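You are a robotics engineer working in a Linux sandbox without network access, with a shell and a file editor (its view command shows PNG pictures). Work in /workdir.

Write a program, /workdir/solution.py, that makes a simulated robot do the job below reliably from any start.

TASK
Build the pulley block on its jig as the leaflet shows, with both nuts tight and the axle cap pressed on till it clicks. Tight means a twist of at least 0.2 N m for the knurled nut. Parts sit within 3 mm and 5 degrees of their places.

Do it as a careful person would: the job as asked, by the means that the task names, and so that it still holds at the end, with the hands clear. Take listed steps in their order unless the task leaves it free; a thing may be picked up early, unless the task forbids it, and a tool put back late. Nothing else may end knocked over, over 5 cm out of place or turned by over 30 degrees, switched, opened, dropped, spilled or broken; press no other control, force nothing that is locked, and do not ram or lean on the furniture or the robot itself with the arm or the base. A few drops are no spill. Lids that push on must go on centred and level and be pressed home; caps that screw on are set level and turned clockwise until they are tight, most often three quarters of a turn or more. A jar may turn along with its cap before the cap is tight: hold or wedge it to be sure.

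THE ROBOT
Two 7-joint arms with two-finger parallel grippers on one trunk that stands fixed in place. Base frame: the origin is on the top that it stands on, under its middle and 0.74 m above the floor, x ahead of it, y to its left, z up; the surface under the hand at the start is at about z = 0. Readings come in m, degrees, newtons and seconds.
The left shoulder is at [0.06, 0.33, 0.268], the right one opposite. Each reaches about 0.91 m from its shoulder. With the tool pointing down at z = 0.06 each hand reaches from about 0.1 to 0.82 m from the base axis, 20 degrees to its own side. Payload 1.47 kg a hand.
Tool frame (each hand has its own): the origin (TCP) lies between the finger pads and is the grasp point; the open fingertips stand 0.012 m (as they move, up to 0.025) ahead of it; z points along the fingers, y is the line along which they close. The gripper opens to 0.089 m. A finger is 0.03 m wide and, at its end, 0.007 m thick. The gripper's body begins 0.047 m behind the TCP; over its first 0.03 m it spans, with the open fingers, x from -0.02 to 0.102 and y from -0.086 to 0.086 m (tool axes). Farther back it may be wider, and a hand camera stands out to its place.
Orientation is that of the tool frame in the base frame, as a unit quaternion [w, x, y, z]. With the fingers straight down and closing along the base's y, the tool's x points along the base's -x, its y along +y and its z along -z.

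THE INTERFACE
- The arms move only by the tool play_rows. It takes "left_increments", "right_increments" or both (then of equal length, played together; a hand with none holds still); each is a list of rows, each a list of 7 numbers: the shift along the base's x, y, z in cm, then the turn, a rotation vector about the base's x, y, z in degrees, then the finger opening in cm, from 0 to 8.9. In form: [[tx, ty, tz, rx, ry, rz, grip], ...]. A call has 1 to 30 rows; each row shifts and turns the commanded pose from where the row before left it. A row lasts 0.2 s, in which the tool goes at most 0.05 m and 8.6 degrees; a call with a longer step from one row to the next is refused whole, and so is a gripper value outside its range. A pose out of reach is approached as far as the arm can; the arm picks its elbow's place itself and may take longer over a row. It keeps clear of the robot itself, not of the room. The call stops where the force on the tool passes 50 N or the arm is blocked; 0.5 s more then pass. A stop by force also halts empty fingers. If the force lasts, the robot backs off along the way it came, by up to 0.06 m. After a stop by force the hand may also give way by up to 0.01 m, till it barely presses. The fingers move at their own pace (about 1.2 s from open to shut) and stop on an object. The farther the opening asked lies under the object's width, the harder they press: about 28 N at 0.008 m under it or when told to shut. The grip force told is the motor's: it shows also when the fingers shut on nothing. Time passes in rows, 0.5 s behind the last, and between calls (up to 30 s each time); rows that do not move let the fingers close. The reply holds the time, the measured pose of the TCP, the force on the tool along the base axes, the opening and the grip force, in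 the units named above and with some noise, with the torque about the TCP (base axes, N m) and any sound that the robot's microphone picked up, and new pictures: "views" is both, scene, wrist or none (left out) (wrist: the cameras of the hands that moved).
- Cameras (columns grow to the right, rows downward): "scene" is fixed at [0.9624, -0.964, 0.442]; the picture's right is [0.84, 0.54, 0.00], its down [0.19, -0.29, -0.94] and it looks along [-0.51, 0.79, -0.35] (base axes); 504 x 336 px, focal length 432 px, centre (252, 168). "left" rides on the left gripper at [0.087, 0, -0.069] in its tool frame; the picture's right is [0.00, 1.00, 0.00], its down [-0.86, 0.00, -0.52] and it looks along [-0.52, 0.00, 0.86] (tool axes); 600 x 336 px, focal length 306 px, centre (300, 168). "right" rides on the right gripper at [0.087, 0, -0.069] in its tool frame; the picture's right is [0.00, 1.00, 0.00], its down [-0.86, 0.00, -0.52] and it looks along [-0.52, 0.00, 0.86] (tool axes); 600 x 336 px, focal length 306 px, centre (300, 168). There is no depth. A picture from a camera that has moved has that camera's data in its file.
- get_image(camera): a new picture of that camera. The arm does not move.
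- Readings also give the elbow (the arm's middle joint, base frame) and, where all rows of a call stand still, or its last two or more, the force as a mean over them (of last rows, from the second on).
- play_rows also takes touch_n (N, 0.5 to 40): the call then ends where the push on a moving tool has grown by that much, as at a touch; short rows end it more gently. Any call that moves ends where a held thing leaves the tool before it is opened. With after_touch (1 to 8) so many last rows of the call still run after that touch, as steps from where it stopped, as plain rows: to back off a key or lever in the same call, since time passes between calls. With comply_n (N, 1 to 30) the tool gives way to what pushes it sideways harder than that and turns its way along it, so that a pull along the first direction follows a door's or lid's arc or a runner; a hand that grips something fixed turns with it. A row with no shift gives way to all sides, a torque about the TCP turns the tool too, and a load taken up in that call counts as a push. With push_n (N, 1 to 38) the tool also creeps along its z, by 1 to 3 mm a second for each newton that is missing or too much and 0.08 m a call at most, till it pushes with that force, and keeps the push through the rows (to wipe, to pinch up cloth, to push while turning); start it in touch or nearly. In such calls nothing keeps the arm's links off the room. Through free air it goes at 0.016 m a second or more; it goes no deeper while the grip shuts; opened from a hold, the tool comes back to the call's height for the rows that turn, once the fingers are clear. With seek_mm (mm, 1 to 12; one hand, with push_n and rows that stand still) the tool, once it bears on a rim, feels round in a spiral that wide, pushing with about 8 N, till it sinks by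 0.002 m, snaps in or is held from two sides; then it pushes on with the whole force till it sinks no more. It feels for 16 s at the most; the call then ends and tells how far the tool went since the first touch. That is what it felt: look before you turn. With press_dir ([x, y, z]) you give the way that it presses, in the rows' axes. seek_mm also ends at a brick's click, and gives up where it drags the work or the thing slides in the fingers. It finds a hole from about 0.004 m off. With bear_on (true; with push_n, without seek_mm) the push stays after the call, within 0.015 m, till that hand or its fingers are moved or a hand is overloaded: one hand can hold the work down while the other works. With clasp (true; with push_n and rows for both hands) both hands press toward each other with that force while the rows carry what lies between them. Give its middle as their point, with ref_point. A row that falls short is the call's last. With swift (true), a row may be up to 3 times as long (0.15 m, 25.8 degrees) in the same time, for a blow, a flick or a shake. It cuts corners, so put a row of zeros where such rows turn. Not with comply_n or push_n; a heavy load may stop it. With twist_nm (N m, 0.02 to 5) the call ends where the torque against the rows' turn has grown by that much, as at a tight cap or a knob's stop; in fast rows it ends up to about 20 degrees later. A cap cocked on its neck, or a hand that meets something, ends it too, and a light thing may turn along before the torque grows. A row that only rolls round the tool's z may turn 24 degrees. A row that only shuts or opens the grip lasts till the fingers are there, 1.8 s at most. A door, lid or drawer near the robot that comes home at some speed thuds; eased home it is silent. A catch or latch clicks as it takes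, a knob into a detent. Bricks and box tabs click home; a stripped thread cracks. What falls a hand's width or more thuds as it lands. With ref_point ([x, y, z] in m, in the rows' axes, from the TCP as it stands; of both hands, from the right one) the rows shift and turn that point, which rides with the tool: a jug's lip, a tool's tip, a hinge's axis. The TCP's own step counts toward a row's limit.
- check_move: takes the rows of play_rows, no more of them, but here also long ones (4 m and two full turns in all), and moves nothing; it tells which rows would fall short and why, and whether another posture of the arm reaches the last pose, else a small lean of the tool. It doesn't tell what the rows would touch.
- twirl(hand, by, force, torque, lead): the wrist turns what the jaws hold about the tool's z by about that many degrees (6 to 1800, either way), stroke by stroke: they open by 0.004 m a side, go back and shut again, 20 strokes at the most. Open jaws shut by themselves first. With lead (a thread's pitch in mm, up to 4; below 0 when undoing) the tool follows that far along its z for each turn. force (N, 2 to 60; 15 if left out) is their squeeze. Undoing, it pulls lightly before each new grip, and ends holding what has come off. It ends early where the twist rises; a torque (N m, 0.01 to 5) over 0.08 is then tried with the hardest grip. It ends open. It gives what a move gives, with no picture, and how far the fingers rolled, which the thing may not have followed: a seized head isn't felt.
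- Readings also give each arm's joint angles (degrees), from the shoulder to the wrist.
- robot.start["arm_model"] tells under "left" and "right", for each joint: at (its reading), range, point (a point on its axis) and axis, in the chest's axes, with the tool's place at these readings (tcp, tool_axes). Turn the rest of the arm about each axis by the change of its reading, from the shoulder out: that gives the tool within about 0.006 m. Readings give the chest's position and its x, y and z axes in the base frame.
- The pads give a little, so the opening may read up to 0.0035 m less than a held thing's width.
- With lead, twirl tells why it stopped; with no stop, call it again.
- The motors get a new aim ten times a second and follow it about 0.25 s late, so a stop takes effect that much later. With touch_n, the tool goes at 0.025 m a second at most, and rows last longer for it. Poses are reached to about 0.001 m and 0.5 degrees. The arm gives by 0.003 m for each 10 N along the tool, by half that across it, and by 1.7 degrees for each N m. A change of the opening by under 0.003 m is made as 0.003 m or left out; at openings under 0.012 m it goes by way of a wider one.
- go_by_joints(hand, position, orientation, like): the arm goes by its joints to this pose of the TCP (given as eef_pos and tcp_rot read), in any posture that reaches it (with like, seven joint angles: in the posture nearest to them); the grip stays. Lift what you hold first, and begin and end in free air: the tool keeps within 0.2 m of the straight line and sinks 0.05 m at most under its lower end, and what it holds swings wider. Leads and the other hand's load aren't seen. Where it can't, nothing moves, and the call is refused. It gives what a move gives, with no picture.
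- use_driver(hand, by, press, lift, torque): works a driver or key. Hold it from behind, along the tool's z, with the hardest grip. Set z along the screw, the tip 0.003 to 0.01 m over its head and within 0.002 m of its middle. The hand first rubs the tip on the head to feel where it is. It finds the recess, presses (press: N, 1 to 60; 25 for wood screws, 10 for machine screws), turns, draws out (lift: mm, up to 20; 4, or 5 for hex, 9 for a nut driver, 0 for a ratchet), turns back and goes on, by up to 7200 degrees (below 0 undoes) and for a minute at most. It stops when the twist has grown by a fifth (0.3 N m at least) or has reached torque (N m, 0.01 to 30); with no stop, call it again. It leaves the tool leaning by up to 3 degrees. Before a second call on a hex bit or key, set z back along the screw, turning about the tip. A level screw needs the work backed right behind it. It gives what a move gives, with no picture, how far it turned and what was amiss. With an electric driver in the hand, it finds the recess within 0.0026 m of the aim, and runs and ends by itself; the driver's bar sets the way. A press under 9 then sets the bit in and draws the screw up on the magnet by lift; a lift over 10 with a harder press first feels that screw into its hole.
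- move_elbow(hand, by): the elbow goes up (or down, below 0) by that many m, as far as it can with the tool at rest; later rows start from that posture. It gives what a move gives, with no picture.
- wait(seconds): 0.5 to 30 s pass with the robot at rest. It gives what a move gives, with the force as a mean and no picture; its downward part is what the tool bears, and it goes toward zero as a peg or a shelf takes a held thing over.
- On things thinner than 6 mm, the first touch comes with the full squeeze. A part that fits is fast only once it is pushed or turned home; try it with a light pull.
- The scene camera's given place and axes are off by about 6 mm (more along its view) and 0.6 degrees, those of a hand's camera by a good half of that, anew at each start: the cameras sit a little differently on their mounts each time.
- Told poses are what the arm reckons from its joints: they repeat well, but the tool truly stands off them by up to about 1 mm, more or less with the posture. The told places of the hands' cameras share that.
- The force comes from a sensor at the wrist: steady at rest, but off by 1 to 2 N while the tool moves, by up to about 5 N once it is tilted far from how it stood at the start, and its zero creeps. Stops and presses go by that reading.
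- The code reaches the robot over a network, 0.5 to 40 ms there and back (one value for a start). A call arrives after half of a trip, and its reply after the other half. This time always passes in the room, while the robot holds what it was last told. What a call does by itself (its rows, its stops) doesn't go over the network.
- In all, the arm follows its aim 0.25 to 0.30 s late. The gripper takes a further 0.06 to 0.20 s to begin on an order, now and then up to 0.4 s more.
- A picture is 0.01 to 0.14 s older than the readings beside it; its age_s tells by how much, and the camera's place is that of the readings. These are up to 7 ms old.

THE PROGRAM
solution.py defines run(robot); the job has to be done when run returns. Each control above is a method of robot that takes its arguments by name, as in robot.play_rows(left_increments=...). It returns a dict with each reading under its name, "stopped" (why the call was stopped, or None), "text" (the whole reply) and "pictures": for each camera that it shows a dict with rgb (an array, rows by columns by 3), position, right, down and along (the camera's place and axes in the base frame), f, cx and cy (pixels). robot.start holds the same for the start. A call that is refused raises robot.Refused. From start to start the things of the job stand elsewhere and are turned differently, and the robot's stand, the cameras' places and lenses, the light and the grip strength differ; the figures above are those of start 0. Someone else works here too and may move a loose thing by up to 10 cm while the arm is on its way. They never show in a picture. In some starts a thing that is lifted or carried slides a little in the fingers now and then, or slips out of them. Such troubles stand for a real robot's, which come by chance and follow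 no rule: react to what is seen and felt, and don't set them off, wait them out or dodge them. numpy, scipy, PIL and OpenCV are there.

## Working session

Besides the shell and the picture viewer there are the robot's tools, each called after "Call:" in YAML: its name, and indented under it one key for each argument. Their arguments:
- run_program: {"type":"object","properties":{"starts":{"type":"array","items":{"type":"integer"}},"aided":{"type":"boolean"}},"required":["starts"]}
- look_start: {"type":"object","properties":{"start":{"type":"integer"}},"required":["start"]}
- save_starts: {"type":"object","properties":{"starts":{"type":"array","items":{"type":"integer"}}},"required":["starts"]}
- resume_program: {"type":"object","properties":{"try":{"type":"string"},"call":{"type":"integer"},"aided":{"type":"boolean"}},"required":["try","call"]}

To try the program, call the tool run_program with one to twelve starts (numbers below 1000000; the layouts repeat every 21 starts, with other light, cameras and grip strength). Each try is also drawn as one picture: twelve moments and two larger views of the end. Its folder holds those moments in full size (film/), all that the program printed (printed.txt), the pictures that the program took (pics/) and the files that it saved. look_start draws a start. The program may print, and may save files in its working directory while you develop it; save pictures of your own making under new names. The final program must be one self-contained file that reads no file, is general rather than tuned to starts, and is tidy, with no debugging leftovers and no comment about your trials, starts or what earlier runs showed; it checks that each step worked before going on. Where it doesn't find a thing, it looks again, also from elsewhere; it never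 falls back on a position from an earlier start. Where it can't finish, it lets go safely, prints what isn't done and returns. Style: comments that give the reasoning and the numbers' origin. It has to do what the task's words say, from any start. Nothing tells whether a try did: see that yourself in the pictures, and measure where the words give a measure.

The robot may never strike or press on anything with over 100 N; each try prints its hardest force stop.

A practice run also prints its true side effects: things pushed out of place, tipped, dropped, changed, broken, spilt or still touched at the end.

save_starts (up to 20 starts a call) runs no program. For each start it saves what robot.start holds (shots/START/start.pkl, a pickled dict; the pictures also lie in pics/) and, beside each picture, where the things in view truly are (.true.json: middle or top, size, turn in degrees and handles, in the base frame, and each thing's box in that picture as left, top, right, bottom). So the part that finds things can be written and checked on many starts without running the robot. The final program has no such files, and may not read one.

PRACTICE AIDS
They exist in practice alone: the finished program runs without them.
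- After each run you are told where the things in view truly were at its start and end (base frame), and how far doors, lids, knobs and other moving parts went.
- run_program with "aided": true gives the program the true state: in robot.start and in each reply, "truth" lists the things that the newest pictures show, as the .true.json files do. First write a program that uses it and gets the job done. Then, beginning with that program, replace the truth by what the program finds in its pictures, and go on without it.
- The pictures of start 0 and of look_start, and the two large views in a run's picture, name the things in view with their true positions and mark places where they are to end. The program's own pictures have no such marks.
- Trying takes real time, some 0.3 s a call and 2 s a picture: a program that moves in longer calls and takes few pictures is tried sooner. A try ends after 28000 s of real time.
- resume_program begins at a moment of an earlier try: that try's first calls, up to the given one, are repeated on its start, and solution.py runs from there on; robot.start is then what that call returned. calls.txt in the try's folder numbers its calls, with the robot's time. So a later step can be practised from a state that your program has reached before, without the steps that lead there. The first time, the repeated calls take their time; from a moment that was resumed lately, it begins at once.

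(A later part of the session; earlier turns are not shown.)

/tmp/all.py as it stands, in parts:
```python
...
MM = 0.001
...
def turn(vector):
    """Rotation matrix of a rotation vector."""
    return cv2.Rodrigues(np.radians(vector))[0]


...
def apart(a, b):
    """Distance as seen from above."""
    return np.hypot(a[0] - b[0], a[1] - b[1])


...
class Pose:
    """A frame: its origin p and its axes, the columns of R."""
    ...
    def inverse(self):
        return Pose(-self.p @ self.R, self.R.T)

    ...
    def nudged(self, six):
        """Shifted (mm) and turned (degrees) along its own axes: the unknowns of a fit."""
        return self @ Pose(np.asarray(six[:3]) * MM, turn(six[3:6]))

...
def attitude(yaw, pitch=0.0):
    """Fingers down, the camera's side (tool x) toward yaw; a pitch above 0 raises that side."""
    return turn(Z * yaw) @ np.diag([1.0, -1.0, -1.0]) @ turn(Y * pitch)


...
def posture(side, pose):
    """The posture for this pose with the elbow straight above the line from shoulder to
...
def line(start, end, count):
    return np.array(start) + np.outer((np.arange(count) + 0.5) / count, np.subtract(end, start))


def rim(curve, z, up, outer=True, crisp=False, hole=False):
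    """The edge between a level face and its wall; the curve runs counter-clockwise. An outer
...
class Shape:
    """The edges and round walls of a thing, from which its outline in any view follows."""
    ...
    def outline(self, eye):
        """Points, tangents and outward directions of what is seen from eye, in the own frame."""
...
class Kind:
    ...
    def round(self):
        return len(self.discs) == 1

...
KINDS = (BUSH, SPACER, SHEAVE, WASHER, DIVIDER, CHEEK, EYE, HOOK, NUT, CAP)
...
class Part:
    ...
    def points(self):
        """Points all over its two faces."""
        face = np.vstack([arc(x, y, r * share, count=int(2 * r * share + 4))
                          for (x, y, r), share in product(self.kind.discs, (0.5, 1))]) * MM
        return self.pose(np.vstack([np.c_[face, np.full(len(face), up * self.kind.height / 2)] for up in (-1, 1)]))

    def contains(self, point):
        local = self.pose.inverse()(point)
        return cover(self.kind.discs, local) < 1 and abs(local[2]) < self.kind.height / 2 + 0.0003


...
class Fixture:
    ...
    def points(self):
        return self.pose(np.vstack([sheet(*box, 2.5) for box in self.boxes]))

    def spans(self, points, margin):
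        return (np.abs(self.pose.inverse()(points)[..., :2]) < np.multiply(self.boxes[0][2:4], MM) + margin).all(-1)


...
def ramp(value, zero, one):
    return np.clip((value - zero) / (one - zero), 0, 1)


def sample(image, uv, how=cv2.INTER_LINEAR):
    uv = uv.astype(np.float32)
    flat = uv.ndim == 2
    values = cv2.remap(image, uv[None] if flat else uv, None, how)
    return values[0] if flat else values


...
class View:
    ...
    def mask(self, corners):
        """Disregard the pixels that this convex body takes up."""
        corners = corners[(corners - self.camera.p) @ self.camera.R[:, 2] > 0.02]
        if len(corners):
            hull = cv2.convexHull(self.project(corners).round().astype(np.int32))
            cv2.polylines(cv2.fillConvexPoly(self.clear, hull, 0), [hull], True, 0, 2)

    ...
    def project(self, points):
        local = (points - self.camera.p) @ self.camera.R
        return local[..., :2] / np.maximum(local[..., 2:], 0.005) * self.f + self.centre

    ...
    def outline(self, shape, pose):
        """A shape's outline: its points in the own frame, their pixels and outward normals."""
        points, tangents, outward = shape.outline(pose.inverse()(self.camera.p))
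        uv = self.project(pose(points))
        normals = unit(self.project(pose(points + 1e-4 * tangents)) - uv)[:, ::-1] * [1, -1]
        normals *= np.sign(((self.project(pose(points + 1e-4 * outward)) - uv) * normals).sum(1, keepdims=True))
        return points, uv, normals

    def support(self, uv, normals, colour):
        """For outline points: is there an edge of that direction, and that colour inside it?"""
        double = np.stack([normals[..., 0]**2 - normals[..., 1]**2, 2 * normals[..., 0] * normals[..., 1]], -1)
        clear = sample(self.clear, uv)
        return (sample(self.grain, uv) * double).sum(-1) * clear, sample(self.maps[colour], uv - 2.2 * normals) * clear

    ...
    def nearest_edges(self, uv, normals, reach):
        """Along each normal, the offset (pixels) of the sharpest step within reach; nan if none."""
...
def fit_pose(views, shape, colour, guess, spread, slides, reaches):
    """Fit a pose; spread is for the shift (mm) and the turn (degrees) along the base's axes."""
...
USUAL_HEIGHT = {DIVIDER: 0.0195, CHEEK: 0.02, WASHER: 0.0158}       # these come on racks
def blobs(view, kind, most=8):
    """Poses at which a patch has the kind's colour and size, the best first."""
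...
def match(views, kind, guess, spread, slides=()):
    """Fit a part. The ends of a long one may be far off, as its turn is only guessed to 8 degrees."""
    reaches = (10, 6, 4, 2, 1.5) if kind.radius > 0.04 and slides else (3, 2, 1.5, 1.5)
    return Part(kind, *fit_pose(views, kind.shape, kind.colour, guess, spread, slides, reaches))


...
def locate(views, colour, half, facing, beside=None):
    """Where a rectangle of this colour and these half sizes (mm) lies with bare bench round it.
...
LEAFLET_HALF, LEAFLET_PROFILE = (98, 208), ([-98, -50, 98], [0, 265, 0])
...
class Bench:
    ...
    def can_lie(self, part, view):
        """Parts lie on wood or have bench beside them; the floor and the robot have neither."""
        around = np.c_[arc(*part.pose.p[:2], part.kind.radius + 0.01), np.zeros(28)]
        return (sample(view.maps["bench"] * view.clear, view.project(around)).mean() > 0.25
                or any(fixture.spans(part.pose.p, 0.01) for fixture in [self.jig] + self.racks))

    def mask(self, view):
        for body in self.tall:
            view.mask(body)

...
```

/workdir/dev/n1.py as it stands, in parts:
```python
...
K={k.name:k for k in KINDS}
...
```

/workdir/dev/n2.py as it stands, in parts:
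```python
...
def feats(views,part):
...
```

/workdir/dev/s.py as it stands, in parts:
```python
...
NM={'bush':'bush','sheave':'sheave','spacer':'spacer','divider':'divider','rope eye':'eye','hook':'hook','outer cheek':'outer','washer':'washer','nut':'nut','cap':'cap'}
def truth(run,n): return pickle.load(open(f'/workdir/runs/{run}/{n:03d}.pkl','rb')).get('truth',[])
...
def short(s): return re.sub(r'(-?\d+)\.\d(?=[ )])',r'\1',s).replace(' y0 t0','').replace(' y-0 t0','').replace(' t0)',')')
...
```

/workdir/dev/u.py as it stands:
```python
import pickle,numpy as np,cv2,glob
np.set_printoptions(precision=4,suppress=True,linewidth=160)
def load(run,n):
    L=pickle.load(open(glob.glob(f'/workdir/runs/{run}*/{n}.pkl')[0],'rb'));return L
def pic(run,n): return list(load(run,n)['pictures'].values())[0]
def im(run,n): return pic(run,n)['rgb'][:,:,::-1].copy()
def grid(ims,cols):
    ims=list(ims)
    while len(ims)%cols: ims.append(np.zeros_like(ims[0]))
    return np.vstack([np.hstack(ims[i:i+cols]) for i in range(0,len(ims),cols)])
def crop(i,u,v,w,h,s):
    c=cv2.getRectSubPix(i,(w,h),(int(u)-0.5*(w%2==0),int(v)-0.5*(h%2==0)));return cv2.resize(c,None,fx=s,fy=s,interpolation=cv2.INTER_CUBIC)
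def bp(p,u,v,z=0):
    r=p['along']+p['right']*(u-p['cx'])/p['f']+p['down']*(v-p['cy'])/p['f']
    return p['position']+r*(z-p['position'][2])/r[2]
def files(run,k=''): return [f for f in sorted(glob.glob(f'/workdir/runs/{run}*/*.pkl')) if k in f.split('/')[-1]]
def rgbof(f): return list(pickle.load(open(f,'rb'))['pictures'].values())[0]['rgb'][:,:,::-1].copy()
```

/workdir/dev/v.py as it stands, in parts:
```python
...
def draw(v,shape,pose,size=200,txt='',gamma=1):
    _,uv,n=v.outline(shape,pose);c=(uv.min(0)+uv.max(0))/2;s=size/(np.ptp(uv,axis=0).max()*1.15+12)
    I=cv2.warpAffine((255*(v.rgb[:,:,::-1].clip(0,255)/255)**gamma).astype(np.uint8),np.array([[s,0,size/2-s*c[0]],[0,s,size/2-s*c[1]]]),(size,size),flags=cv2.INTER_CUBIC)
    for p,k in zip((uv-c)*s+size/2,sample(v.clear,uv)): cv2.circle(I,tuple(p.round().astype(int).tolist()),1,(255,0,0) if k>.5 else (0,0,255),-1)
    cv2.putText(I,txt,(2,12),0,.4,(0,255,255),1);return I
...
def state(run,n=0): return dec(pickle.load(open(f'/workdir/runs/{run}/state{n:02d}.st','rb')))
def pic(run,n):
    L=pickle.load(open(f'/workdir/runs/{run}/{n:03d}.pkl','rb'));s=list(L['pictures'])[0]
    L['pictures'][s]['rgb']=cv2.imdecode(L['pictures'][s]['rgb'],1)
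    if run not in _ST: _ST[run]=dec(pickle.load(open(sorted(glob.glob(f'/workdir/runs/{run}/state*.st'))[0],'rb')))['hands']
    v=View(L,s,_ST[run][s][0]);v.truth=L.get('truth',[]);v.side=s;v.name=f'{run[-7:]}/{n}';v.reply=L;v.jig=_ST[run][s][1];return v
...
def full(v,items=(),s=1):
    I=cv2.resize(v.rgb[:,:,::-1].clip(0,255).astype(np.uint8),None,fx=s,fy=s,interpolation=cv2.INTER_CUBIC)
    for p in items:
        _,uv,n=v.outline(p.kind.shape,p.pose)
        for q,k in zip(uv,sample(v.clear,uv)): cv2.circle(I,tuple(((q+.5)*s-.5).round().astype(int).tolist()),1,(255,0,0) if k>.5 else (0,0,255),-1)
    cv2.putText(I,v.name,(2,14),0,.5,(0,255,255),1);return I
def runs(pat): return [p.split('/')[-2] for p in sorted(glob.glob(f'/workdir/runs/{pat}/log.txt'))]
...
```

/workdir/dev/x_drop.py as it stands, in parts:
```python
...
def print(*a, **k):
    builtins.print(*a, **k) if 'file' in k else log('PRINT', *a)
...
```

```bash
cd /workdir/dev; cat > n3.py <<'E'
from n1 import *
import warnings;warnings.simplefilter('ignore')
A_=pickle.load(open('cand0.pkl','rb'))+pickle.load(open('cand1.pkl','rb'))
BS={};out=[]
def solid(f,pts,m):
    l=f.pose.inverse()(pts)/MM;return any(((np.abs(l[:,:2]-b[:2])<np.array(b[2:4])-m).all(1)&(l[:,2]<b[4]-m)).any() for b in f.boxes)
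for a in A_:
    d=a['d'];k=K[d['kind']];key=d['run'],d['step']
    if key not in BS:
        B=state(*key)['bench'];BS={key:(B,cKDTree(np.vstack([B.fixed]+[p.points() for p in B.built+[q for q in B.loose if q.kind.radius>1.5*k.radius or q.kind.radius>.04]])))}
    B,T=BS[key]
    for s,p,R,sc,F in a['R']:
        P=Part(k,Pose(p,R),sc);pts=P.points()
        ok=pts[:,2].min()>-.004 and min(pts[:,2].min(),T.query(pts)[0].min())<.004 and not any(solid(f,pts,3) for f in [B.jig]+B.racks)
        if ok: break
    if not ok: continue
    if any(o.contains(p) and o.kind.radius>=k.radius or o.kind is k and np.linalg.norm(o.pose.p-p)<.008 for o in B.built): continue
    dist=min([np.linalg.norm(p-t['centre']) for t in d['truth']]+[np.linalg.norm(p-q.pose.p)+.003 for q in B.loose if q.kind is k and q.score>.5 and d['nt']>=16]+[1])
    out.append(dict(run=d['run'],n=d['n'],kind=k.name,p=p,R=R,tilt=P.pose.tilt,sc=sc,s=s,F=F,dist=dist,src=a['src']))
U=[]
for o in sorted(out,key=lambda o:-o['s']):
    if not any(u['n']==o['n'] and u['run']==o['run'] and apart(u['p'],o['p'])<.014 for u in U): U.append(o)
pickle.dump(U,open('cands.pkl','wb'))
for k in K:
    t=sorted(o['sc'] for o in U if o['kind']==k and o['dist']<.008);g=sorted((o['sc'] for o in U if o['kind']==k and o['dist']>.012),reverse=True)
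    print(k,len(t),'true',np.round(t[:10],2),'ghost',len(g),np.round(g[:12],2))
G=sorted([o for o in U if o['dist']>.012],key=lambda o:-o['sc'])[:40];I=[]
for o in G:
    v=pic(o['run'],o['n']);I.append(draw(v,K[o['kind']].shape,Pose(o['p'],o['R']),128,f"{o['kind'][:6]} {o['sc']:.2f} t{o['tilt']:.0f}"))
cv2.imwrite('../view/a.png',np.vstack([np.hstack(I[i:i+10]) for i in range(0,40,10)]))
E
python n3.py
```

```text
bush 30 true [0.39 0.45 0.45 0.46 0.47 0.51 0.51 0.52 0.54 0.57] ghost 131 [0.45 0.4  0.39 0.39 0.38 0.38 0.37 0.37 0.37 0.36 0.36 0.32]
spacer 43 true [0.31 0.36 0.36 0.39 0.42 0.43 0.43 0.44 0.44 0.45] ghost 168 [0.57 0.54 0.44 0.44 0.43 0.43 0.42 0.42 0.42 0.42 0.41 0.41]
sheave 21 true [0.32 0.4  0.44 0.59 0.6  0.61 0.61 0.62 0.63 0.63] ghost 52 [0.23 0.2  0.19 0.18 0.18 0.17 0.15 0.14 0.1  0.09 0.07 0.07]
washer 56 true [0.25 0.27 0.39 0.44 0.46 0.47 0.48 0.49 0.65 0.65] ghost 189 [0.88 0.78 0.76 0.74 0.73 0.53 0.52 0.51 0.49 0.47 0.46 0.45]
divider 33 true [0.2  0.43 0.56 0.61 0.69 0.71 0.74 0.74 0.75 0.77] ghost 89 [0.3  0.29 0.28 0.26 0.25 0.24 0.21 0.2  0.2  0.19 0.19 0.18]
outer cheek 23 true [0.44 0.6  0.65 0.66 0.66 0.68 0.69 0.73 0.74 0.76] ghost 53 [0.24 0.22 0.22 0.21 0.21 0.21 0.2  0.19 0.18 0.17 0.17 0.16]
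rope eye 20 true [0.1  0.17 0.17 0.25 0.28 0.32 0.32 0.41 0.46 0.46] ghost 34 [0.25 0.21 0.2  0.19 0.19 0.19 0.19 0.19 0.18 0.18 0.14 0.14]
hook 8 true [0.73 0.81 0.81 0.82 0.83 0.83 0.83 0.86] ghost 22 [0.31 0.23 0.22 0.22 0.21 0.2  0.19 0.18 0.18 0.12 0.12 0.11]
nut 24 true [0.37 0.46 0.47 0.55 0.55 0.55 0.6  0.6  0.63 0.65] ghost 101 [0.43 0.37 0.37 0.37 0.35 0.35 0.35 0.33 0.33 0.32 0.31 0.31]
cap 1 true [0.65] ghost 60 [0.39 0.38 0.38 0.37 0.36 0.36 0.35 0.34 0.32 0.31 0.3  0.28]
```

View /workdir/view/a.png

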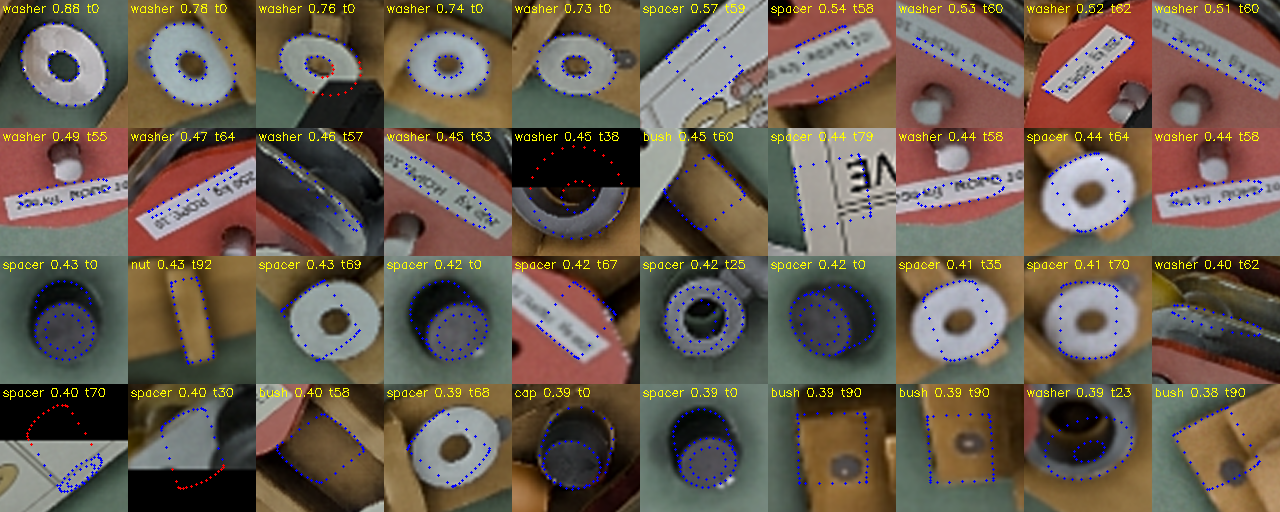

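```bash
cd /workdir/dev; cat > n4.py <<'E'
from n2 import *
out=[]
for run in (runs('021*')+runs('020*'))[int(sys.argv[1])::2]:
    B=state(run,0)['bench'];T=[];V=[pic(run,n) for n in range(8)]
    for n in range(16):
        T+=[t for t in truth(run,n) if all(t['name']!=u['name'] or apart(t['centre'],u['centre'])>.004 for u in T)]
    for n,v in enumerate(V):
        B.mask(v)
        for k in KINDS:
            for g in blobs(v,k):
                P=match([v],k,g,[10,10,0,0,0,10],(6,))
                if P.score<.2 or not B.can_lie(P,v) or B.jig.spans(P.pose.p,.003) or (k not in USUAL_HEIGHT and any(r.spans(P.pose.p,.003) for r in B.racks)): continue
                d=min([apart(P.pose.p,t['centre']) for t in T if NM[k.name] in t['name']]+[1]);o=min(T,key=lambda t:apart(P.pose.p,t['centre']))
                out.append(dict(run=run,n=n,kind=k.name,p=P.pose.p,R=P.pose.R,sc=P.score,F=feats([v],P),dist=d,on=o['name'] if apart(P.pose.p,o['centre'])<max(o['size'][:2])/2+.012 else ''))
pickle.dump(out,open(f'gl{sys.argv[1]}.pkl','wb'))
E
export OMP_NUM_THREADS=1 OPENBLAS_NUM_THREADS=1; (python n4.py 0 &  python n4.py 1; wait)
cat > n5.py <<'E'
from n1 import *
import warnings;warnings.simplefilter('ignore')
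G=pickle.load(open('gl0.pkl','rb'))+pickle.load(open('gl1.pkl','rb'));U=pickle.load(open('cands.pkl','rb'))
for name,D in (('glance',G),('pairs',U)):
  print(name,'  [edge, edgesigned, inside, outside, step, step25, fill]')
  for k in K:
    t=[o for o in D if o['kind']==k and o['dist']<.006 and o['sc']>.3];g=[o for o in D if o['kind']==k and o['dist']>.03 and .28<o['sc']<.7]
    f=lambda L,q:np.nanpercentile([np.nanmean(o['F'],0) for o in L],q,axis=0).round(2) if L else ''
    print(f'{k[:7]:7}',len(t),np.percentile([o['sc'] for o in t],[5,25]).round(2),f(t,4),'| g',len(g),f(g,60))
    if name=='glance': print('       ',[(round(o['sc'],2),o['on'][-6:]) for o in sorted(g,key=lambda o:-o['sc'])[:6]])
E
python n5.py
```

```text
glance   [edge, edgesigned, inside, outside, step, step25, fill]
bush    170 [0.54 0.66] [ 0.56  0.74  0.57  0.02 23.12 17.5   0.52] | g 1 [ 0.32  0.35  0.54  0.21 23.97  5.8   0.49]
        [(0.3, 'ed nut')]
spacer  215 [0.42 0.56] [ 0.42  0.54  0.52  0.   13.55  7.58  0.38] | g 47 [ 0.45  0.57  0.63  0.21 14.47  8.7   0.56]
        [(0.54, 'le cap'), (0.49, ''), (0.48, ''), (0.47, ''), (0.47, 'le cap'), (0.46, '')]
sheave  182 [0.54 0.61] [0.54 0.63 0.93 0.26 9.78 7.96 0.62] | g 1 [0.33 0.43 0.42 0.39 6.8  3.19 0.57]
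        [(0.28, 'pe eye')]
washer  143 [0.66 0.77] [ 0.66  0.84  0.95  0.   26.97 24.69  0.94] | g 170 [ 0.37  0.49  1.    0.38 16.95  1.37  0.99]
        [(0.69, ''), (0.64, ''), (0.56, ' plate'), (0.55, ' plate'), (0.51, ' plate'), (0.49, ' plate')]
divider 132 [0.76 0.82] [ 0.77  0.91  0.75  0.   32.56 26.69  0.48] | g 1 [0.31 0.35 0.52 0.27 8.49 1.56 0.4 ]
        [(0.3, ' plate')]
outer c 62 [0.51 0.63] [ 0.55  0.83  0.96  0.16 29.36 23.8   0.52] | g 1 [ 0.42  0.49  0.77  0.52 26.62  3.71  0.53]
        [(0.41, ' cheek')]
rope ey 50 [0.39 0.49] [ 0.37  0.47  0.67  0.37 10.62  6.31  0.73] | g 3 [0.29 0.3  0.5  0.22 6.88 1.88 0.11]
        [(0.3, ''), (0.29, ''), (0.28, '')]
hook    49 [0.71 0.79] [ 0.71  0.85  0.79  0.   26.05 21.37  0.51] | g 11 [ 0.45  0.47  0.64  0.12 25.17  3.94  0.71]
        [(0.51, 'd hook'), (0.48, 'd hook'), (0.46, 'd hook'), (0.45, 'd hook'), (0.43, 'd hook'), (0.42, 'd hook')]
nut     63 [0.42 0.7 ] [ 0.59  0.86  0.47  0.06 26.71 21.85  0.4 ] | g 21 [ 0.61  0.85  0.7   0.26 28.97 19.34  0.72]
        [(0.69, ''), (0.69, ''), (0.69, ''), (0.68, ''), (0.68, ''), (0.62, '')]
cap     10 [0.55 0.57] [ 0.54  0.65  0.96  0.13 12.15  9.89  0.86] | g 198 [ 0.46  0.59  0.95  0.31 15.31  9.54  0.85]
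        [(0.69, ''), (0.68, ''), (0.68, ''), (0.67, ''), (0.67, ''), (0.67, '')]
pairs   [edge, edgesigned, inside, outside, step, step25, fill]
bush    30 [0.45 0.53] [ 0.45  0.58  0.67  0.   14.32 10.76  0.68] | g 30 [ 0.34  0.39  0.84  0.46 15.5   6.71  0.82]
spacer  43 [0.36 0.48] [ 0.38  0.46  0.57  0.   13.06  6.58  0.38] | g 39 [ 0.4   0.45  0.91  0.44 17.45  6.74  0.91]
sheave  21 [0.4  0.61] [ 0.44  0.48  0.8   0.22 12.72  8.59  0.69] | g 0 
washer  54 [0.47 0.76] [ 0.47  0.51  0.7   0.   15.92  7.82  0.69] | g 40 [ 0.36  0.49  0.71  0.37 17.81  8.79  0.69]
divider 32 [0.59 0.77] [ 0.57  0.74  0.86  0.   29.04 21.06  0.83] | g 1 [0.31 0.39 0.75 0.42 9.65 0.73 0.87]
outer c 22 [0.65 0.7 ] [ 0.65  0.85  0.91  0.   29.4  23.98  0.8 ] | g 0 
rope ey 15 [0.32 0.46] [0.34 0.38 0.59 0.38 9.93 5.02 0.64] | g 0 
hook    8 [0.76 0.81] [ 0.76  0.86  0.94  0.02 35.53 26.16  0.77] | g 0 
nut     24 [0.46 0.59] [ 0.47  0.73  0.41  0.14 24.18 14.59  0.42] | g 17 [ 0.34  0.41  0.72  0.39 14.59  7.38  0.53]
cap     1 [0.65 0.65] [ 0.65  0.74  0.99  0.18 16.63 14.54  0.95] | g 12 [ 0.38  0.42  0.79  0.51 15.02  8.07  0.78]
```

```bash
cd /workdir/dev; cat > n6.py <<'E'
from n1 import *
import warnings;warnings.simplefilter('ignore')
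U=[o for o in pickle.load(open('cands.pkl','rb')) if o['sc']>.26 and (o['dist']<.008 or o['dist']>.012 and o['sc']<.7)]
U+=[dict(run='021_start105',n=90,kind='rope eye',p=np.array([.6376,.1512,.008]),R=turn(Z*134.7),dist=1,sc=.36,s=.36,tilt=0)]
last=None
for o in sorted(U,key=lambda o:(o['run'],o['n'])):
    if last!=(o['run'],o['n']): last=o['run'],o['n'];V=[pic(o['run'],o['n']-1),pic(o['run'],o['n'])];B=state(o['run']);[B.mask(v) for v in V]
    k=K[o['kind']];o['P']=[]
    for v in V:
        _,uv,n=v.outline(k.shape,Pose(o['p'],o['R']));c=sample(v.clear,uv)
        off=v.nearest_edges(uv,n,2);near=np.nan_to_num(np.exp(-.5*((off-np.clip(np.nanmedian(np.append(off,0)),-.5,.5))/.8)**2))
        e,i=v.support(uv,n,k.colour);st=np.linalg.norm(sample(v.lab,uv+1.5*n)-sample(v.lab,uv-1.5*n),axis=1)
        o['P'].append((c,near,e,i,st,sample(v.maps[k.colour],uv+3*n)))
pickle.dump(U,open('cp.pkl','wb'))
E
python n6.py; cat > n7.py <<'E'
from n1 import *
U=pickle.load(open('cp.pkl','rb'))
def sc(o,f,mn):
    S=[]
    for c,near,e,i,st,out in o['P']:
        n=max(c.sum(),.5*len(c));S.append(f(c,near,e,i,st,out).sum()/n*ramp(i.sum()/n,-.1,.5))
    t=min(o['tilt'],180-o['tilt'])
    return np.mean(S)*(1-mn)+mn*min(S)-(0 if t<8 else .02 if t>89.5 else .06 if t<42 else .15)
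for name,f in dict(now=lambda c,n,e,i,s,o:e.clip(0)*n, signed=lambda c,n,e,i,s,o:e.clip(0)*n+e.clip(None,0), blank=lambda c,n,e,i,s,o:e.clip(0)*n-.5*c*ramp(s,7,3),both=lambda c,n,e,i,s,o:e.clip(0)*n-.5*c*ramp(e,.15,0),b1=lambda c,n,e,i,s,o:e.clip(0)*n-c*ramp(e,.1,0)).items():
  for mn in (0,.5):
    print(f'{name:7}',mn,end=' ')
    for k in ('bush','spacer','washer','nut','cap','rope eye','sheave'):
        t=[sc(o,f,mn) for o in U if o['kind']==k and o['dist']<.008];g=[sc(o,f,mn) for o in U if o['kind']==k and o['dist']>.008] or [0]
        print(k[:4],(np.percentile(t,[3,10,30])*100).astype(int),(np.percentile(g,[90,100])*100).astype(int),end=' ')
    print()
E
python n7.py
```

```text
Traceback (most recent call last):
  File "/workdir/dev/n6.py", line 7, in <module>
    if last!=(o['run'],o['n']): last=o['run'],o['n'];V=[pic(o['run'],o['n']-1),pic(o['run'],o['n'])];B=state(o['run']);[B.mask(v) for v in V]
                                                                                                                        ^^^^^^
AttributeError: 'dict' object has no attribute 'mask'
Traceback (most recent call last):
  File "/workdir/dev/n7.py", line 2, in <module>
    U=pickle.load(open('cp.pkl','rb'))
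                  ~~~~^^^^^^^^^^^^^^^
FileNotFoundError: [Errno 2] No such file or directory: 'cp.pkl'
```

```bash
cd /workdir/dev; sed -i "s/B=state(o\['run'\]);/B=state(o['run'])['bench'];/" n6.py; python n6.py; python n7.py
```

```text
now     0 bush [42 44 55] [36 38] spac [28 34 47] [41 44] wash [26 48 76] [33 39] nut [43 47 55] [30 36] cap [65 65 65] [36 39] rope [29 32 44] [11 11] shea [36 44 60] [0 0] 
now     0.5 bush [39 41 53] [33 35] spac [22 32 46] [40 43] wash [20 44 74] [31 37] nut [40 46 53] [25 28] cap [64 64 64] [33 39] rope [26 28 42] [9 9] shea [35 42 60] [0 0] 
signed  0 bush [41 42 55] [30 33] spac [25 30 44] [34 43] wash [23 42 76] [29 37] nut [43 47 55] [23 32] cap [64 64 64] [36 38] rope [23 27 41] [10 10] shea [33 40 60] [0 0] 
signed  0.5 bush [37 39 52] [26 30] spac [15 28 43] [32 42] wash [16 40 74] [28 33] nut [40 46 53] [18 25] cap [64 64 64] [33 38] rope [18 23 38] [8 8] shea [32 38 60] [0 0] 
blank   0 bush [39 41 55] [24 32] spac [24 28 42] [29 32] wash [15 39 76] [28 34] nut [42 46 54] [20 28] cap [64 64 64] [31 33] rope [16 21 38] [-12 -12] shea [31 36 59] [0 0] 
blank   0.5 bush [35 38 52] [21 27] spac [16 25 41] [28 31] wash [ 7 36 74] [24 32] nut [38 46 53] [14 18] cap [64 64 64] [29 33] rope [12 15 34] [-13 -13] shea [30 32 59] [0 0] 
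both    0 bush [38 40 54] [21 30] spac [19 27 40] [30 33] wash [19 37 76] [27 33] nut [43 46 54] [19 28] cap [64 64 64] [34 36] rope [13 19 38] [-8 -8] shea [30 34 59] [0 0] 
both    0.5 bush [34 37 49] [17 26] spac [12 24 38] [29 32] wash [11 35 74] [22 29] nut [39 45 53] [12 19] cap [64 64 64] [32 36] rope [ 9 13 33] [-10 -10] shea [28 31 59] [0 0] 
b1      0 bush [31 37 51] [10 24] spac [11 17 34] [20 26] wash [14 28 76] [19 30] nut [41 46 54] [ 9 21] cap [64 64 64] [33 35] rope [ 0  8 31] [-25 -25] shea [22 31 57] [0 0] 
b1      0.5 bush [27 32 45] [ 4 19] spac [ 4 12 30] [19 25] wash [ 5 26 74] [14 29] nut [39 44 52] [ 1 12] cap [63 63 63] [31 35] rope [-7 -1 25] [-26 -26] shea [17 31 57] [0 0] 
```

```bash
cd /workdir/dev; python s.py 021 8 38/7 53/1 105/17 39/10 47/7 | cut -c1-300; cat > a_.py <<'E'
from v import *
out=[]
for run,n in (('020_start9',9),('020_start9',42)):
    v=pic(run,n);B=state(run)['bench'];I=full(v,s=1.1)
    for f in [B.jig]+B.racks:
      for b in f.boxes:
        P=f.pose(np.array([[b[0]+i*b[2],b[1]+j*b[3],b[4]] for i,j in ((1,1),(1,-1),(-1,-1),(-1,1))])*MM)
        cv2.polylines(I,[np.int32((v.project(P)+.5)*1.1)],True,(255,0,0),1)
    out.append(I)
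cv2.imwrite('../view/a.png',np.hstack(out))
E
python a_.py; python s.py 020 5 9/2 | cut -c1-400
```

```text
## 021_start38 7 rope eye
   ch(231 -256 8 y-140)s0.53 Gr(238 -251 27 y-110 t168)o42 c37 C38[(231 -257 8 y-140)s0.48]T(231 -257 8 t1) Gr(238 -252 27 y-110 t168)o42 c33 took rest(217 -215 27 y174 t168) => None
   ch(210 -210 31 y144)s0.40 Gr(221 -216 50 y174 t168)o42 c38 C40[(207 -212 7 y144 t5)s0.30]T(207 -212 8 t1) Gr(214 -218 27 y175 t168)o42 c34 =>  a finger has met something
   S42[(207 -212 8 y146)s0.41]T(207 -212 8 t1) ch(207 -212 8 y146)s0.41 Gr(214 -217 27 y-3 t168)o42 c42 C44[(207 -212 8 y145)s0.50]T(207 -212 8 t1) Gr(214 -217 27 y-4 t168)o42 c41 took rest(216 -215 35 y-3 t168) => None
   ch(210 -210 7 y146)s0.40 Gr(217 -215 27 y-3 t168)o42 c42 C46[(209 -211 8 y154)s0.52]T(209 -211 8 t1) Gr(217 -215 27 y-10 t168)o42 c41 took rest(217 -213 27 y-10 t167) => None
   ch(210 -209 8 y154)s0.40 Gr(217 -214 27 y4 t168)o42 c42 C48[(209 -209 8 y154)s0.50]T(209 -210 8 t1) Gr(217 -214 27 y4 t168)o42 c41 =>  a finger has met something
   S50[(210 -209 8 y154)s0.47]T(209 -210 8 t1) ch(210 -209 8 y154)s0.47 Gr(217 -214 27 y-175 t168)o42 c46 C52[]T(209 -210 8 t1) =>  the rope eye is not where it was seen
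   S54[(210 -209 8 y154)s0.47]T(209 -210 8 t1) ch(210 -209 8 y154)s0.47 drag[right (202 -218 44 y0 t156) [-0.039 -0.023  0.   ]] => None
   S56[(175 -227 8 y168)s0.32]T(173 -231 8 t1) ch(175 -227 8 y168)s0.32 Gr(183 -228 29 y168 t156)o42 c40 C58[(173 -231 8 y154)s0.51]T(173 -231 8 t1) Gr(180 -235 29 y169 t156)o42 c36 took rest(216 -213 30 y169 t156) => None
## 021_start53 1 sheave
   ch(400 193 7)s0.74 Gl(400 193 24 y-15 t180)o62 c0 C20[(399 194 6 y0 t1)s0.35] Gl(399 193 23 y-14 t178)o62 c0 =>  a finger has met something
   S22[(433 238 7)s0.68]T(592 238 7 t0)T(434 238 7 t0)T(508 329 7 t0) ch(433 238 7)s0.68 Gl(433 238 24 y-15 t180)o62 c0 C24[(434 237 7)s0.66]T(434 238 7 t0) Gl(434 237 24 y-15 t180)o62 c0 took thr-0.0002 => True
## 021_start105 17 nut
   pin75rope eye(479 -115 55 y88)s0.39 pin76hook(481 40 54 y88)s0.74 ch(479 316 7)s0.85 Gl(479 316 28 y-0 t180)o38 c0 C78[(479 317 7)s0.72]T(479 317 7 t0) Gl(479 317 28 y-0 t180)o38 c0 =>  the jaws have not closed on the nut
   S80[(424 382 7)s0.84 (479 245 7)s0.78]T(480 245 7 t0)T(424 383 7 t0) ch(424 382 7)s0.84 Gl(424 382 28 y15 t180)o38 c0 C82[(424 383 7)s0.60]T(424 383 7 t0) Gl(424 383 28 y15 t180)o38 c0 took thr-0.0023 pin84(480 -98 94 y90)s0.41 => True
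## 021_start39 10 bush
   ch(299 283 8)s0.79 Gl(299 283 30 y-15 t180)o27 c0 C49[(300 282 8)s0.74]T(300 283 8 t0) Gl(300 282 30 y-15 t180)o27 c0 =>  the jaws have not closed on the bush
   S51[(300 281 8)s0.77]T(300 281 8 t0) ch(300 281 8)s0.77 Gl(300 281 30 y30 t180)o27 c1 C53[(300 281 8)s0.69]T(300 281 8 t0) Gl(300 281 30 y30 t180)o27 c0 took thr0.0001  => True
## 021_start47 7 rope eye
   ch(267 -344 8 y-119)s0.56 Gr(271 -337 27 y-104 t168)o42 c36 C40[] =>  the rope eye is not where it was seen
   S42[(201 -333 8 y-132)s0.59]T(202 -333 8 t1) ch(201 -333 8 y-132)s0.59 Gr(206 -327 29 y-147 t156)o42 c40 C44[(201 -333 8 y-130)s0.51]T(202 -333 8 t1) Gr(206 -327 29 y-145 t156)o42 c36 took rest(395 -353 29 y-145 t156) => None
   ch(390 -359 7 y-130)s0.40 Gr(396 -352 26 y-100 t179)o42 c3 C46[(390 -360 8 y-130)s0.42]T(390 -360 8 t1) Gr(396 -353 26 y-100 t179)o42 c0 took thr-0.0010 pin48(479 -16 55 y89)s0.42 => True
## 020_start9 2 spacer
  DROP u=0.78 (480 -82 159 y-112 t179) =>  dropped by the harness
   S38[(511 0 32)s0.63]T(512 0 32 t180)T(568 84 8 t0) ch(511 0 32)s0.63 Gl(511 0 55 y0 t180)o26 c11 C40[(511 0 32)s0.67]T(512 0 32 t180) Gl(511 0 55 y0 t180)o26 c10 =>  a finger has met something
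   S42[]T(512 0 32 t180)T(568 84 8 t0) S44[]T(512 0 32 t180)T(568 84 8 t0) S46[(511 0 32)s0.60]T(512 0 32 t180)T(568 84 8 t0) ch(511 0 32)s0.60 Gl(511 0 55 y0 t180)o26 c19 C48[(511 0 32)s0.69]T(512 0 32 t180) Gl(511 0 55 y0 t180)o26 c18 =>  a finger has met something
   S50[]T(512 0 32 t180)T(568 84 8 t0) S52[(567 83 8)s0.68]T(512 0 32 t180)T(568 84 8 t0) S54[]T(512 0 32 t180)T(568 84 8 t0) S56[]T(512 0 32 t180)T(568 84 8 t0) S58[(331 78 8)s0.35]T(512 0 32 t180)T(568 84 8 t0) ch(331 78 8)s0.35 Gl(331 78 31 y-45 t180)o26 c0 C60[] =>  the spacer is not where it was seen
   S62[]T(512 0 32 t180) S64[]T(512 0 32 t180) S66[(449 -0 80 y6 t35)s0.40 (331 79 8)s0.39]T(512 0 32 t180) ch(449 -0 80 y6 t35)s0.40 Gr(460 -5 100 y19 t150)o26 c18 C68[] =>  the spacer is not where it was seen
```

View /workdir/view/a.png

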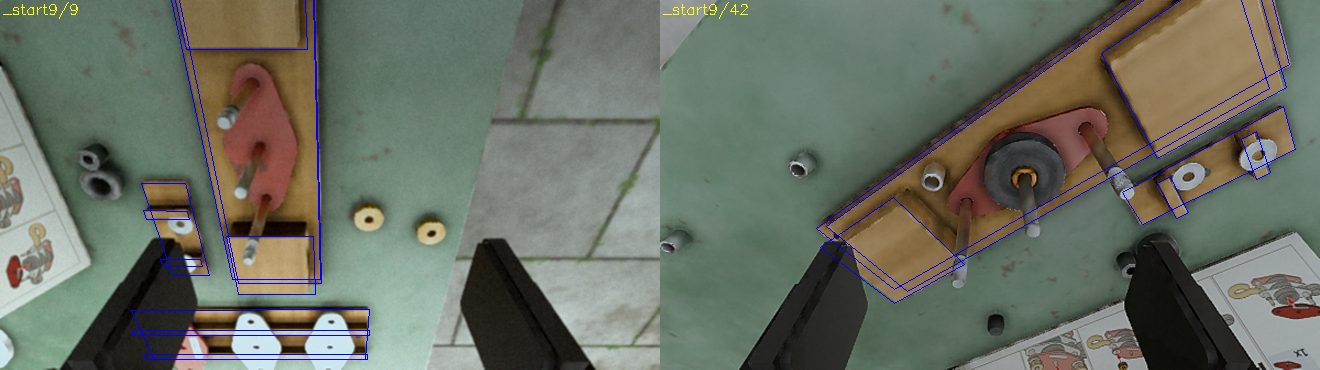

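```bash
cd /workdir/dev; sed -n '/====== 7/,/====== 8/p' ../runs/021_start38/log.txt | grep -E "lower|take|set_down|heard|ARM" | cut -c1-130 | head -12; sed -n '/====== 10/,/====== 11/p' ../runs/021_start39/log.txt | grep -vE "pic |study" | cut -c1-170 | head -12; cat > a_.py <<'E'
from v import *
B=state('021_start38',7)['bench'];t=B.tall[0];print(t.min(0),t.max(0))
out=[]
for n in (40,48):
    v=pic('021_start38',n);I=full(v);
    for p in v.project(t[(t[:,1]<t[:,1].min()+.012)]): cv2.circle(I,tuple(np.int32(p.clip(-999,999)).tolist()),1,(255,0,0),-1)
    out.append(I)
f=sorted(glob.glob('../runs/021_start38/film/*'));print(len(f));I=cv2.imread(f[4]);out.append(cv2.resize(I,(int(I.shape[1]*336/I.shape[0]),336)))
cv2.imwrite('../view/a.png',np.hstack(out))
for y in (175,4): print(posture('right',Pose(np.array([.215,-.216,.04]),attitude(y,12 if y>90 else -12))))
E
python a_.py
```

```text
[336s c200] lower  -> -0.0002 (237.5 -252.4 33.2 y-110.2 t168.0) w42.3 F[-0.2 -0.1  0.5] None  cpu0.0
[339s c202] take  -> None (237.8 -252.1 27.4 y-110.2 t168.1) w34.0 F[0.6 0.2 1.8] rope eye(3.3 4.7 20.5 y30.6 t168.1)s0.00  cpu0.0
[357s c212] set_down [ [ 0.284 -0.233  0.159]] -> None  cpu0.4
[372s c224] lower  -> 0.0050 (214.1 -218.7 38.6 y175.0 t168.1) w42.3 F[-0.2 -0.2  0.7] None  cpu0.0
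[372s c224] take  RAISED a finger has met something
[400s c240] lower  -> 0.0007 (214.4 -217.2 34.1 y-4.3 t168.3) w42.8 F[ 0.8 -0.6  1.6] None  cpu0.0
[403s c243] take  -> None (214.4 -217.2 35.1 y-4.3 t168.3) w34.0 F[0.2 0.1 1.1] rope eye(-1.5 -4.7 28.0 y-149.6 t168.3)s0.00  cpu0
[418s c254] set_down [ [ 0.319 -0.141  0.16 ]] -> None  cpu0.4
[430s c262] lower  -> -0.0001 (217.1 -216.0 33.3 y-10.2 t167.9) w42.0 F[-0.1 -0.2  0.2] None  cpu0.0
[434s c265] take  -> None (217.4 -216.2 27.8 y-10.6 t167.9) w34.0 F[0.5 0.  0.9] rope eye(-4.0 -2.4 21.1 y-164.8 t167.9)s0.00  cpu
[450s c276] set_down [ [ 0.323 -0.138  0.159]] -> None  cpu0.4
[461s c285] lower  -> 0.0090 (217.3 -213.3 42.4 y4.4 t168.1) w42.3 F[-0.3 -0.2  0.1] None  cpu0.0
[449s c263] ====== 10 bush on the axle at 66 mm
[449s c263] choose [ bush on the axle at 66 mm] -> bush(299.6 283.2 8.0 y-0.5 t0.0)s0.79  cpu0.0
[449s c263] plan_grasp  -> Gleft(299.6 283.2 30.0 y-15.5 t180.0)o27 c0  cpu0.2
[459s c269] plan_grasp  -> Gleft(300.1 282.9 30.0 y-15.5 t180.0)o27 c0  cpu0.1
[468s c276] lower  -> 0.0012 (299.4 283.1 38.2 y-15.4 t179.8) w28.1 F[ 1.6 -0.1  3. ] None  cpu0.0
[472s c279]    play_rows stopped in row 1 (left hand): the held thing left the tool; the commanded pose is now the measured one  [[0.2993, 0.2826, 0.0404]]
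[472s c279] take  RAISED the jaws have not closed on the bush
[472s c279] attempt [ bush on the axle at 66 mm] RAISED the jaws have not closed on the bush
[472s c280]    play_rows stopped in row 1 (left hand): the held thing left the tool; the commanded pose is now the measured one  [[0.2985, 0.2825, 0.0644]]
[475s c282] recover [] -> None  cpu0.0
[480s c286] search [ bush inf] -> bush(300.2 281.1 8.0 y0.0 t0.0)s0.77  cpu0.2
[480s c286] choose [ bush on the axle at 66 mm] -> bush(300.2 281.1 8.0 y0.0 t0.0)s0.77  cpu0.2
[ 0.082 -0.134  0.   ] [0.286 0.286 0.26 ]
12
Posture(joints=[30.70819753813937, -25.172752619124527, 0.0, 175.62797449276835, 10.91618311431355, 39.85114972134551, -153.31180333016377], wrist=array([ 0.197, -0.249,  0.296]))
Posture(joints=[31.789734014377345, -24.300009465166685, 0.0, 174.87182703861933, 8.60202100098941, 40.39740664559194, 20.699150468243324], wrist=array([ 0.199, -0.244,  0.296]))
```

View /workdir/view/a.png

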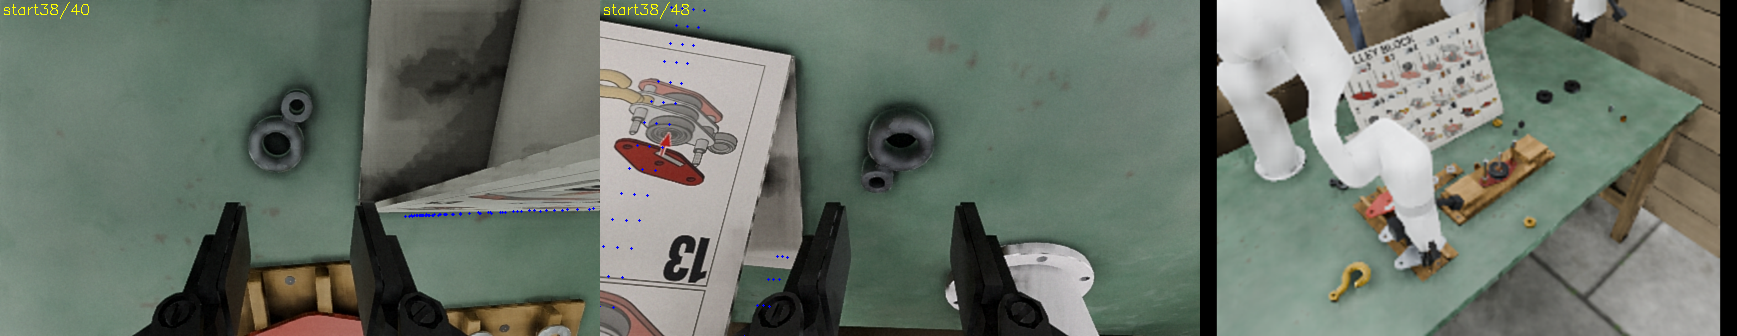

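```bash
cd /workdir/dev; cat > a_.py <<'E'
from s import *
out=[]
for run in runs('021*')+runs('020*')[:4]:
    B=state(run)['bench'];t=B.tall[0];c=(t.min(0)+t.max(0))/2
    T=[x for n in range(0,60) for x in truth(run,n) if 'leaf' in x['name']]
    print(run,(c[:2]*1e3).round(),round(B.jig.pose.p[1]*1e3),T[:1] and (T[0]['centre'],T[0]['size'],T[0]['yaw']))
    if len(out)<6:
      for n in (0,4):
        v=pic(run,n);I=full(v)
        for p in v.project(t[(np.abs(t[:,1]-c[1])>.203)|(t[:,2]<.001)]): cv2.circle(I,tuple(np.int32(p.clip(-999,999)).tolist()),2,(255,0,0),-1)
        out.append(cv2.resize(I,None,fx=.7,fy=.7))
cv2.imwrite('../view/a.png',np.vstack([np.hstack(out[0::2]),np.hstack(out[1::2])]))
E
python a_.py; grep -h -o '"name": "[^"]*"' ../shots/*/*.true.json ../shots/*/pics/*.true.json 2>/dev/null| sort | uniq -c
```

```text
021_start105 [188. -26.] -50 ([0.192, -0.026, 0.133], [0.42, 0.193, 0.265], 94.0)
021_start38 [184.  76.] 50 []
021_start39 [172.  54.] 51 []
021_start43 [174.   8.] 50 []
021_start44 [196.  20.] 49 []
021_start47 [180. -12.] 50 []
021_start49 [194. -22.] -49 []
021_start53 [190.  12.] 0 []
021_start54 [176.  12.] 0 []
021_start56 [182.  44.] 150 []
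021_start61 [196. -32.] 50 []
021_start62 [170.  18.] 49 ([0.196, 0.023, 0.133], [0.42, 0.193, 0.265], 88.0)
020_start10 [178.  18.] -51 []
020_start12 [174.  10.] -1 []
020_start13 [178. -40.] 0 []
020_start15 [180.  32.] 50 []
    195 "name": "bronze bush"
    138 "name": "divider plate"
     87 "name": "flat washer"
    207 "name": "iron sheave"
      3 "name": "knurled nut"
     69 "name": "load hook"
     69 "name": "outer cheek"
     69 "name": "rope eye"
    267 "name": "steel spacer"
```

View /workdir/view/a.png

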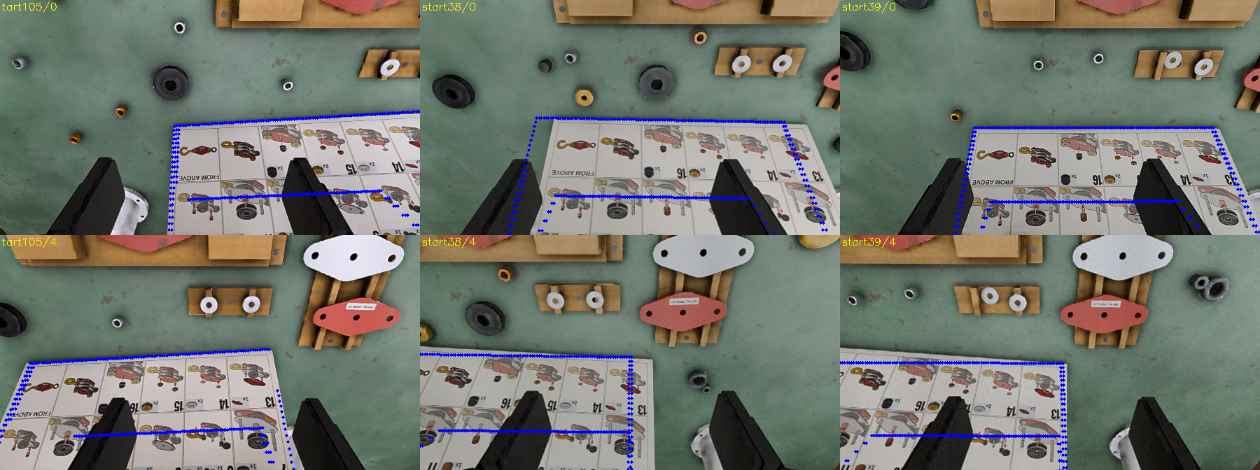

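```bash
cd /workdir/dev; cat > a_.py <<'E'
from s import *
cs=[(-200,-210),(0,-210),(0,210),(-200,210)]
SH=Shape([rim(line(a,b,30),0,1,False,True) for a,b in zip(cs,cs[1:])])
for run in runs('021*')+runs('020*'):
    B=state(run)['bench'];V=[pic(run,n) for n in range(8)]
    T=[x for n in range(0,80,2) for x in truth(run,n) if 'leaf' in x['name']]
    r=locate(V,'white',LEAFLET_HALF,0);g=r.nudged([96,0,0,0,61,0])
    P,s=fit_pose([V[i] for i in (0,3,4,7)],SH,'white',g,[30,30,0,0,0,5],(),(40,24,12,6,3,2))
    P1,s1=fit_pose(V,SH,'white',g,[30,30,0,0,0,5],(40,20),(16,8,4,2))
    Q,s2=fit_pose(V,SH,'white',P1,[30,30,3,0,3,5],(),(4,2,2))
    print(run[2:3],run[9:],short(fp(r)),short(fp(P.nudged([0,0,0,0,-61,0]).nudged([-96,0,0,0,0,0]))),short(fp(P1.nudged([0,0,0,0,-61,0]).nudged([-96,0,0,0,0,0]))),round(s1,2),round(Q.p[2]*1e3,1),round(Q.tilt,1),round(s2,2),T[:1] and (T[0]['centre'][:2],T[0]['yaw']))
E
python a_.py
```

```text
1 105 (188 -26 0 y4) (191 -26 0 y3) (191 -26 0 y3) 0.23 4.1 59.8 0.28 ([0.192, -0.026], 94.0)
1 38 (184 76 0 y-1) (186 42 0 y-1) (186 43 0 y-1) 0.16 4.6 60.2 0.24 []
1 39 (172 54 0) (184 52 0 y-2) (184 64 0 y-2) 0.06 2.1 61.6 0.07 []
1 43 (174 8 0 y6) (174 10 0 y5) (192 10 0 y2) 0.15 0.6 60.9 0.16 []
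1 44 (196 20 0 y-3) (197 18 0 y-3) (197 18 0 y-3) 0.27 4.1 60.1 0.36 []
1 47 (180 -12 0 y4) (181 -11 0 y3) (181 -11 0 y3) 0.25 3.6 60.5 0.27 []
1 49 (194 -22 0 y2) (195 -20 0 y1) (195 -20 0 y1) 0.25 4.4 60.3 0.31 []
1 53 (190 12 0 y-1) (191 9 0 y-1) (191 9 0 y-1) 0.26 4.3 60.0 0.35 []
1 54 (176 12 0 y1) (184 9 0) (175 10 0 y1) 0.16 1.1 61.1 0.17 []
1 56 (182 44 0 y-4) (183 41 0 y-3) (183 41 0 y-3) 0.23 4.4 59.9 0.28 []
1 61 (196 -32 0 y1) (199 -31 0 y1) (199 -31 0 y1) 0.21 5.5 60.1 0.3 []
1 62 (170 18 0 y4) (189 19 0) (173 15 0 y7) 0.09 -1.4 64.0 0.09 ([0.196, 0.023], 88.0)
0 10 (178 18 0 y-1) (184 16 0 y-1) (184 16 0 y-1) 0.23 3.3 60.0 0.25 []
0 12 (174 10 0 y2) (183 8 0) (182 30 0) 0.06 2.8 59.3 0.05 []
0 13 (178 -40 0 y7) (180 -39 0 y7) (180 -39 0 y7) 0.21 5.0 60.2 0.32 []
0 15 (180 32 0 y-3) (183 31 0 y-3) (183 31 0 y-3) 0.23 5.2 60.2 0.28 []
0 16 (182 -14 0 y4) (183 -16 0 y4) (183 -16 0 y4) 0.28 4.6 60.2 0.34 []
0 20 (166 18 0 y4) (167 16 0 y4) (187 31 0) 0.07 0.0 61.0 0.07 []
0 3 (188 -18 0 y2) (190 -18 0 y2) (190 -18 0 y2) 0.22 5.0 60.1 0.33 []
0 4 (182 -2 0) (185 -3 0) (185 -3 0) 0.2 3.9 60.2 0.3 []
0 5 (180 -12 0 y4) (182 -12 0 y3) (181 -12 0 y3) 0.24 4.0 60.4 0.33 []
0 6 (190 -34 0 y4) (191 -32 0 y3) (191 -32 0 y3) 0.22 4.9 60.3 0.34 []
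0 8 (184 -24 0 y4) (190 -49 0 y4) (190 -49 0 y4) 0.22 4.5 60.3 0.29 []
0 9 (170 48 0 y2) (172 11 0 y2) (192 70 0 y12) 0.02 -0.0 63.2 0.02 []
```

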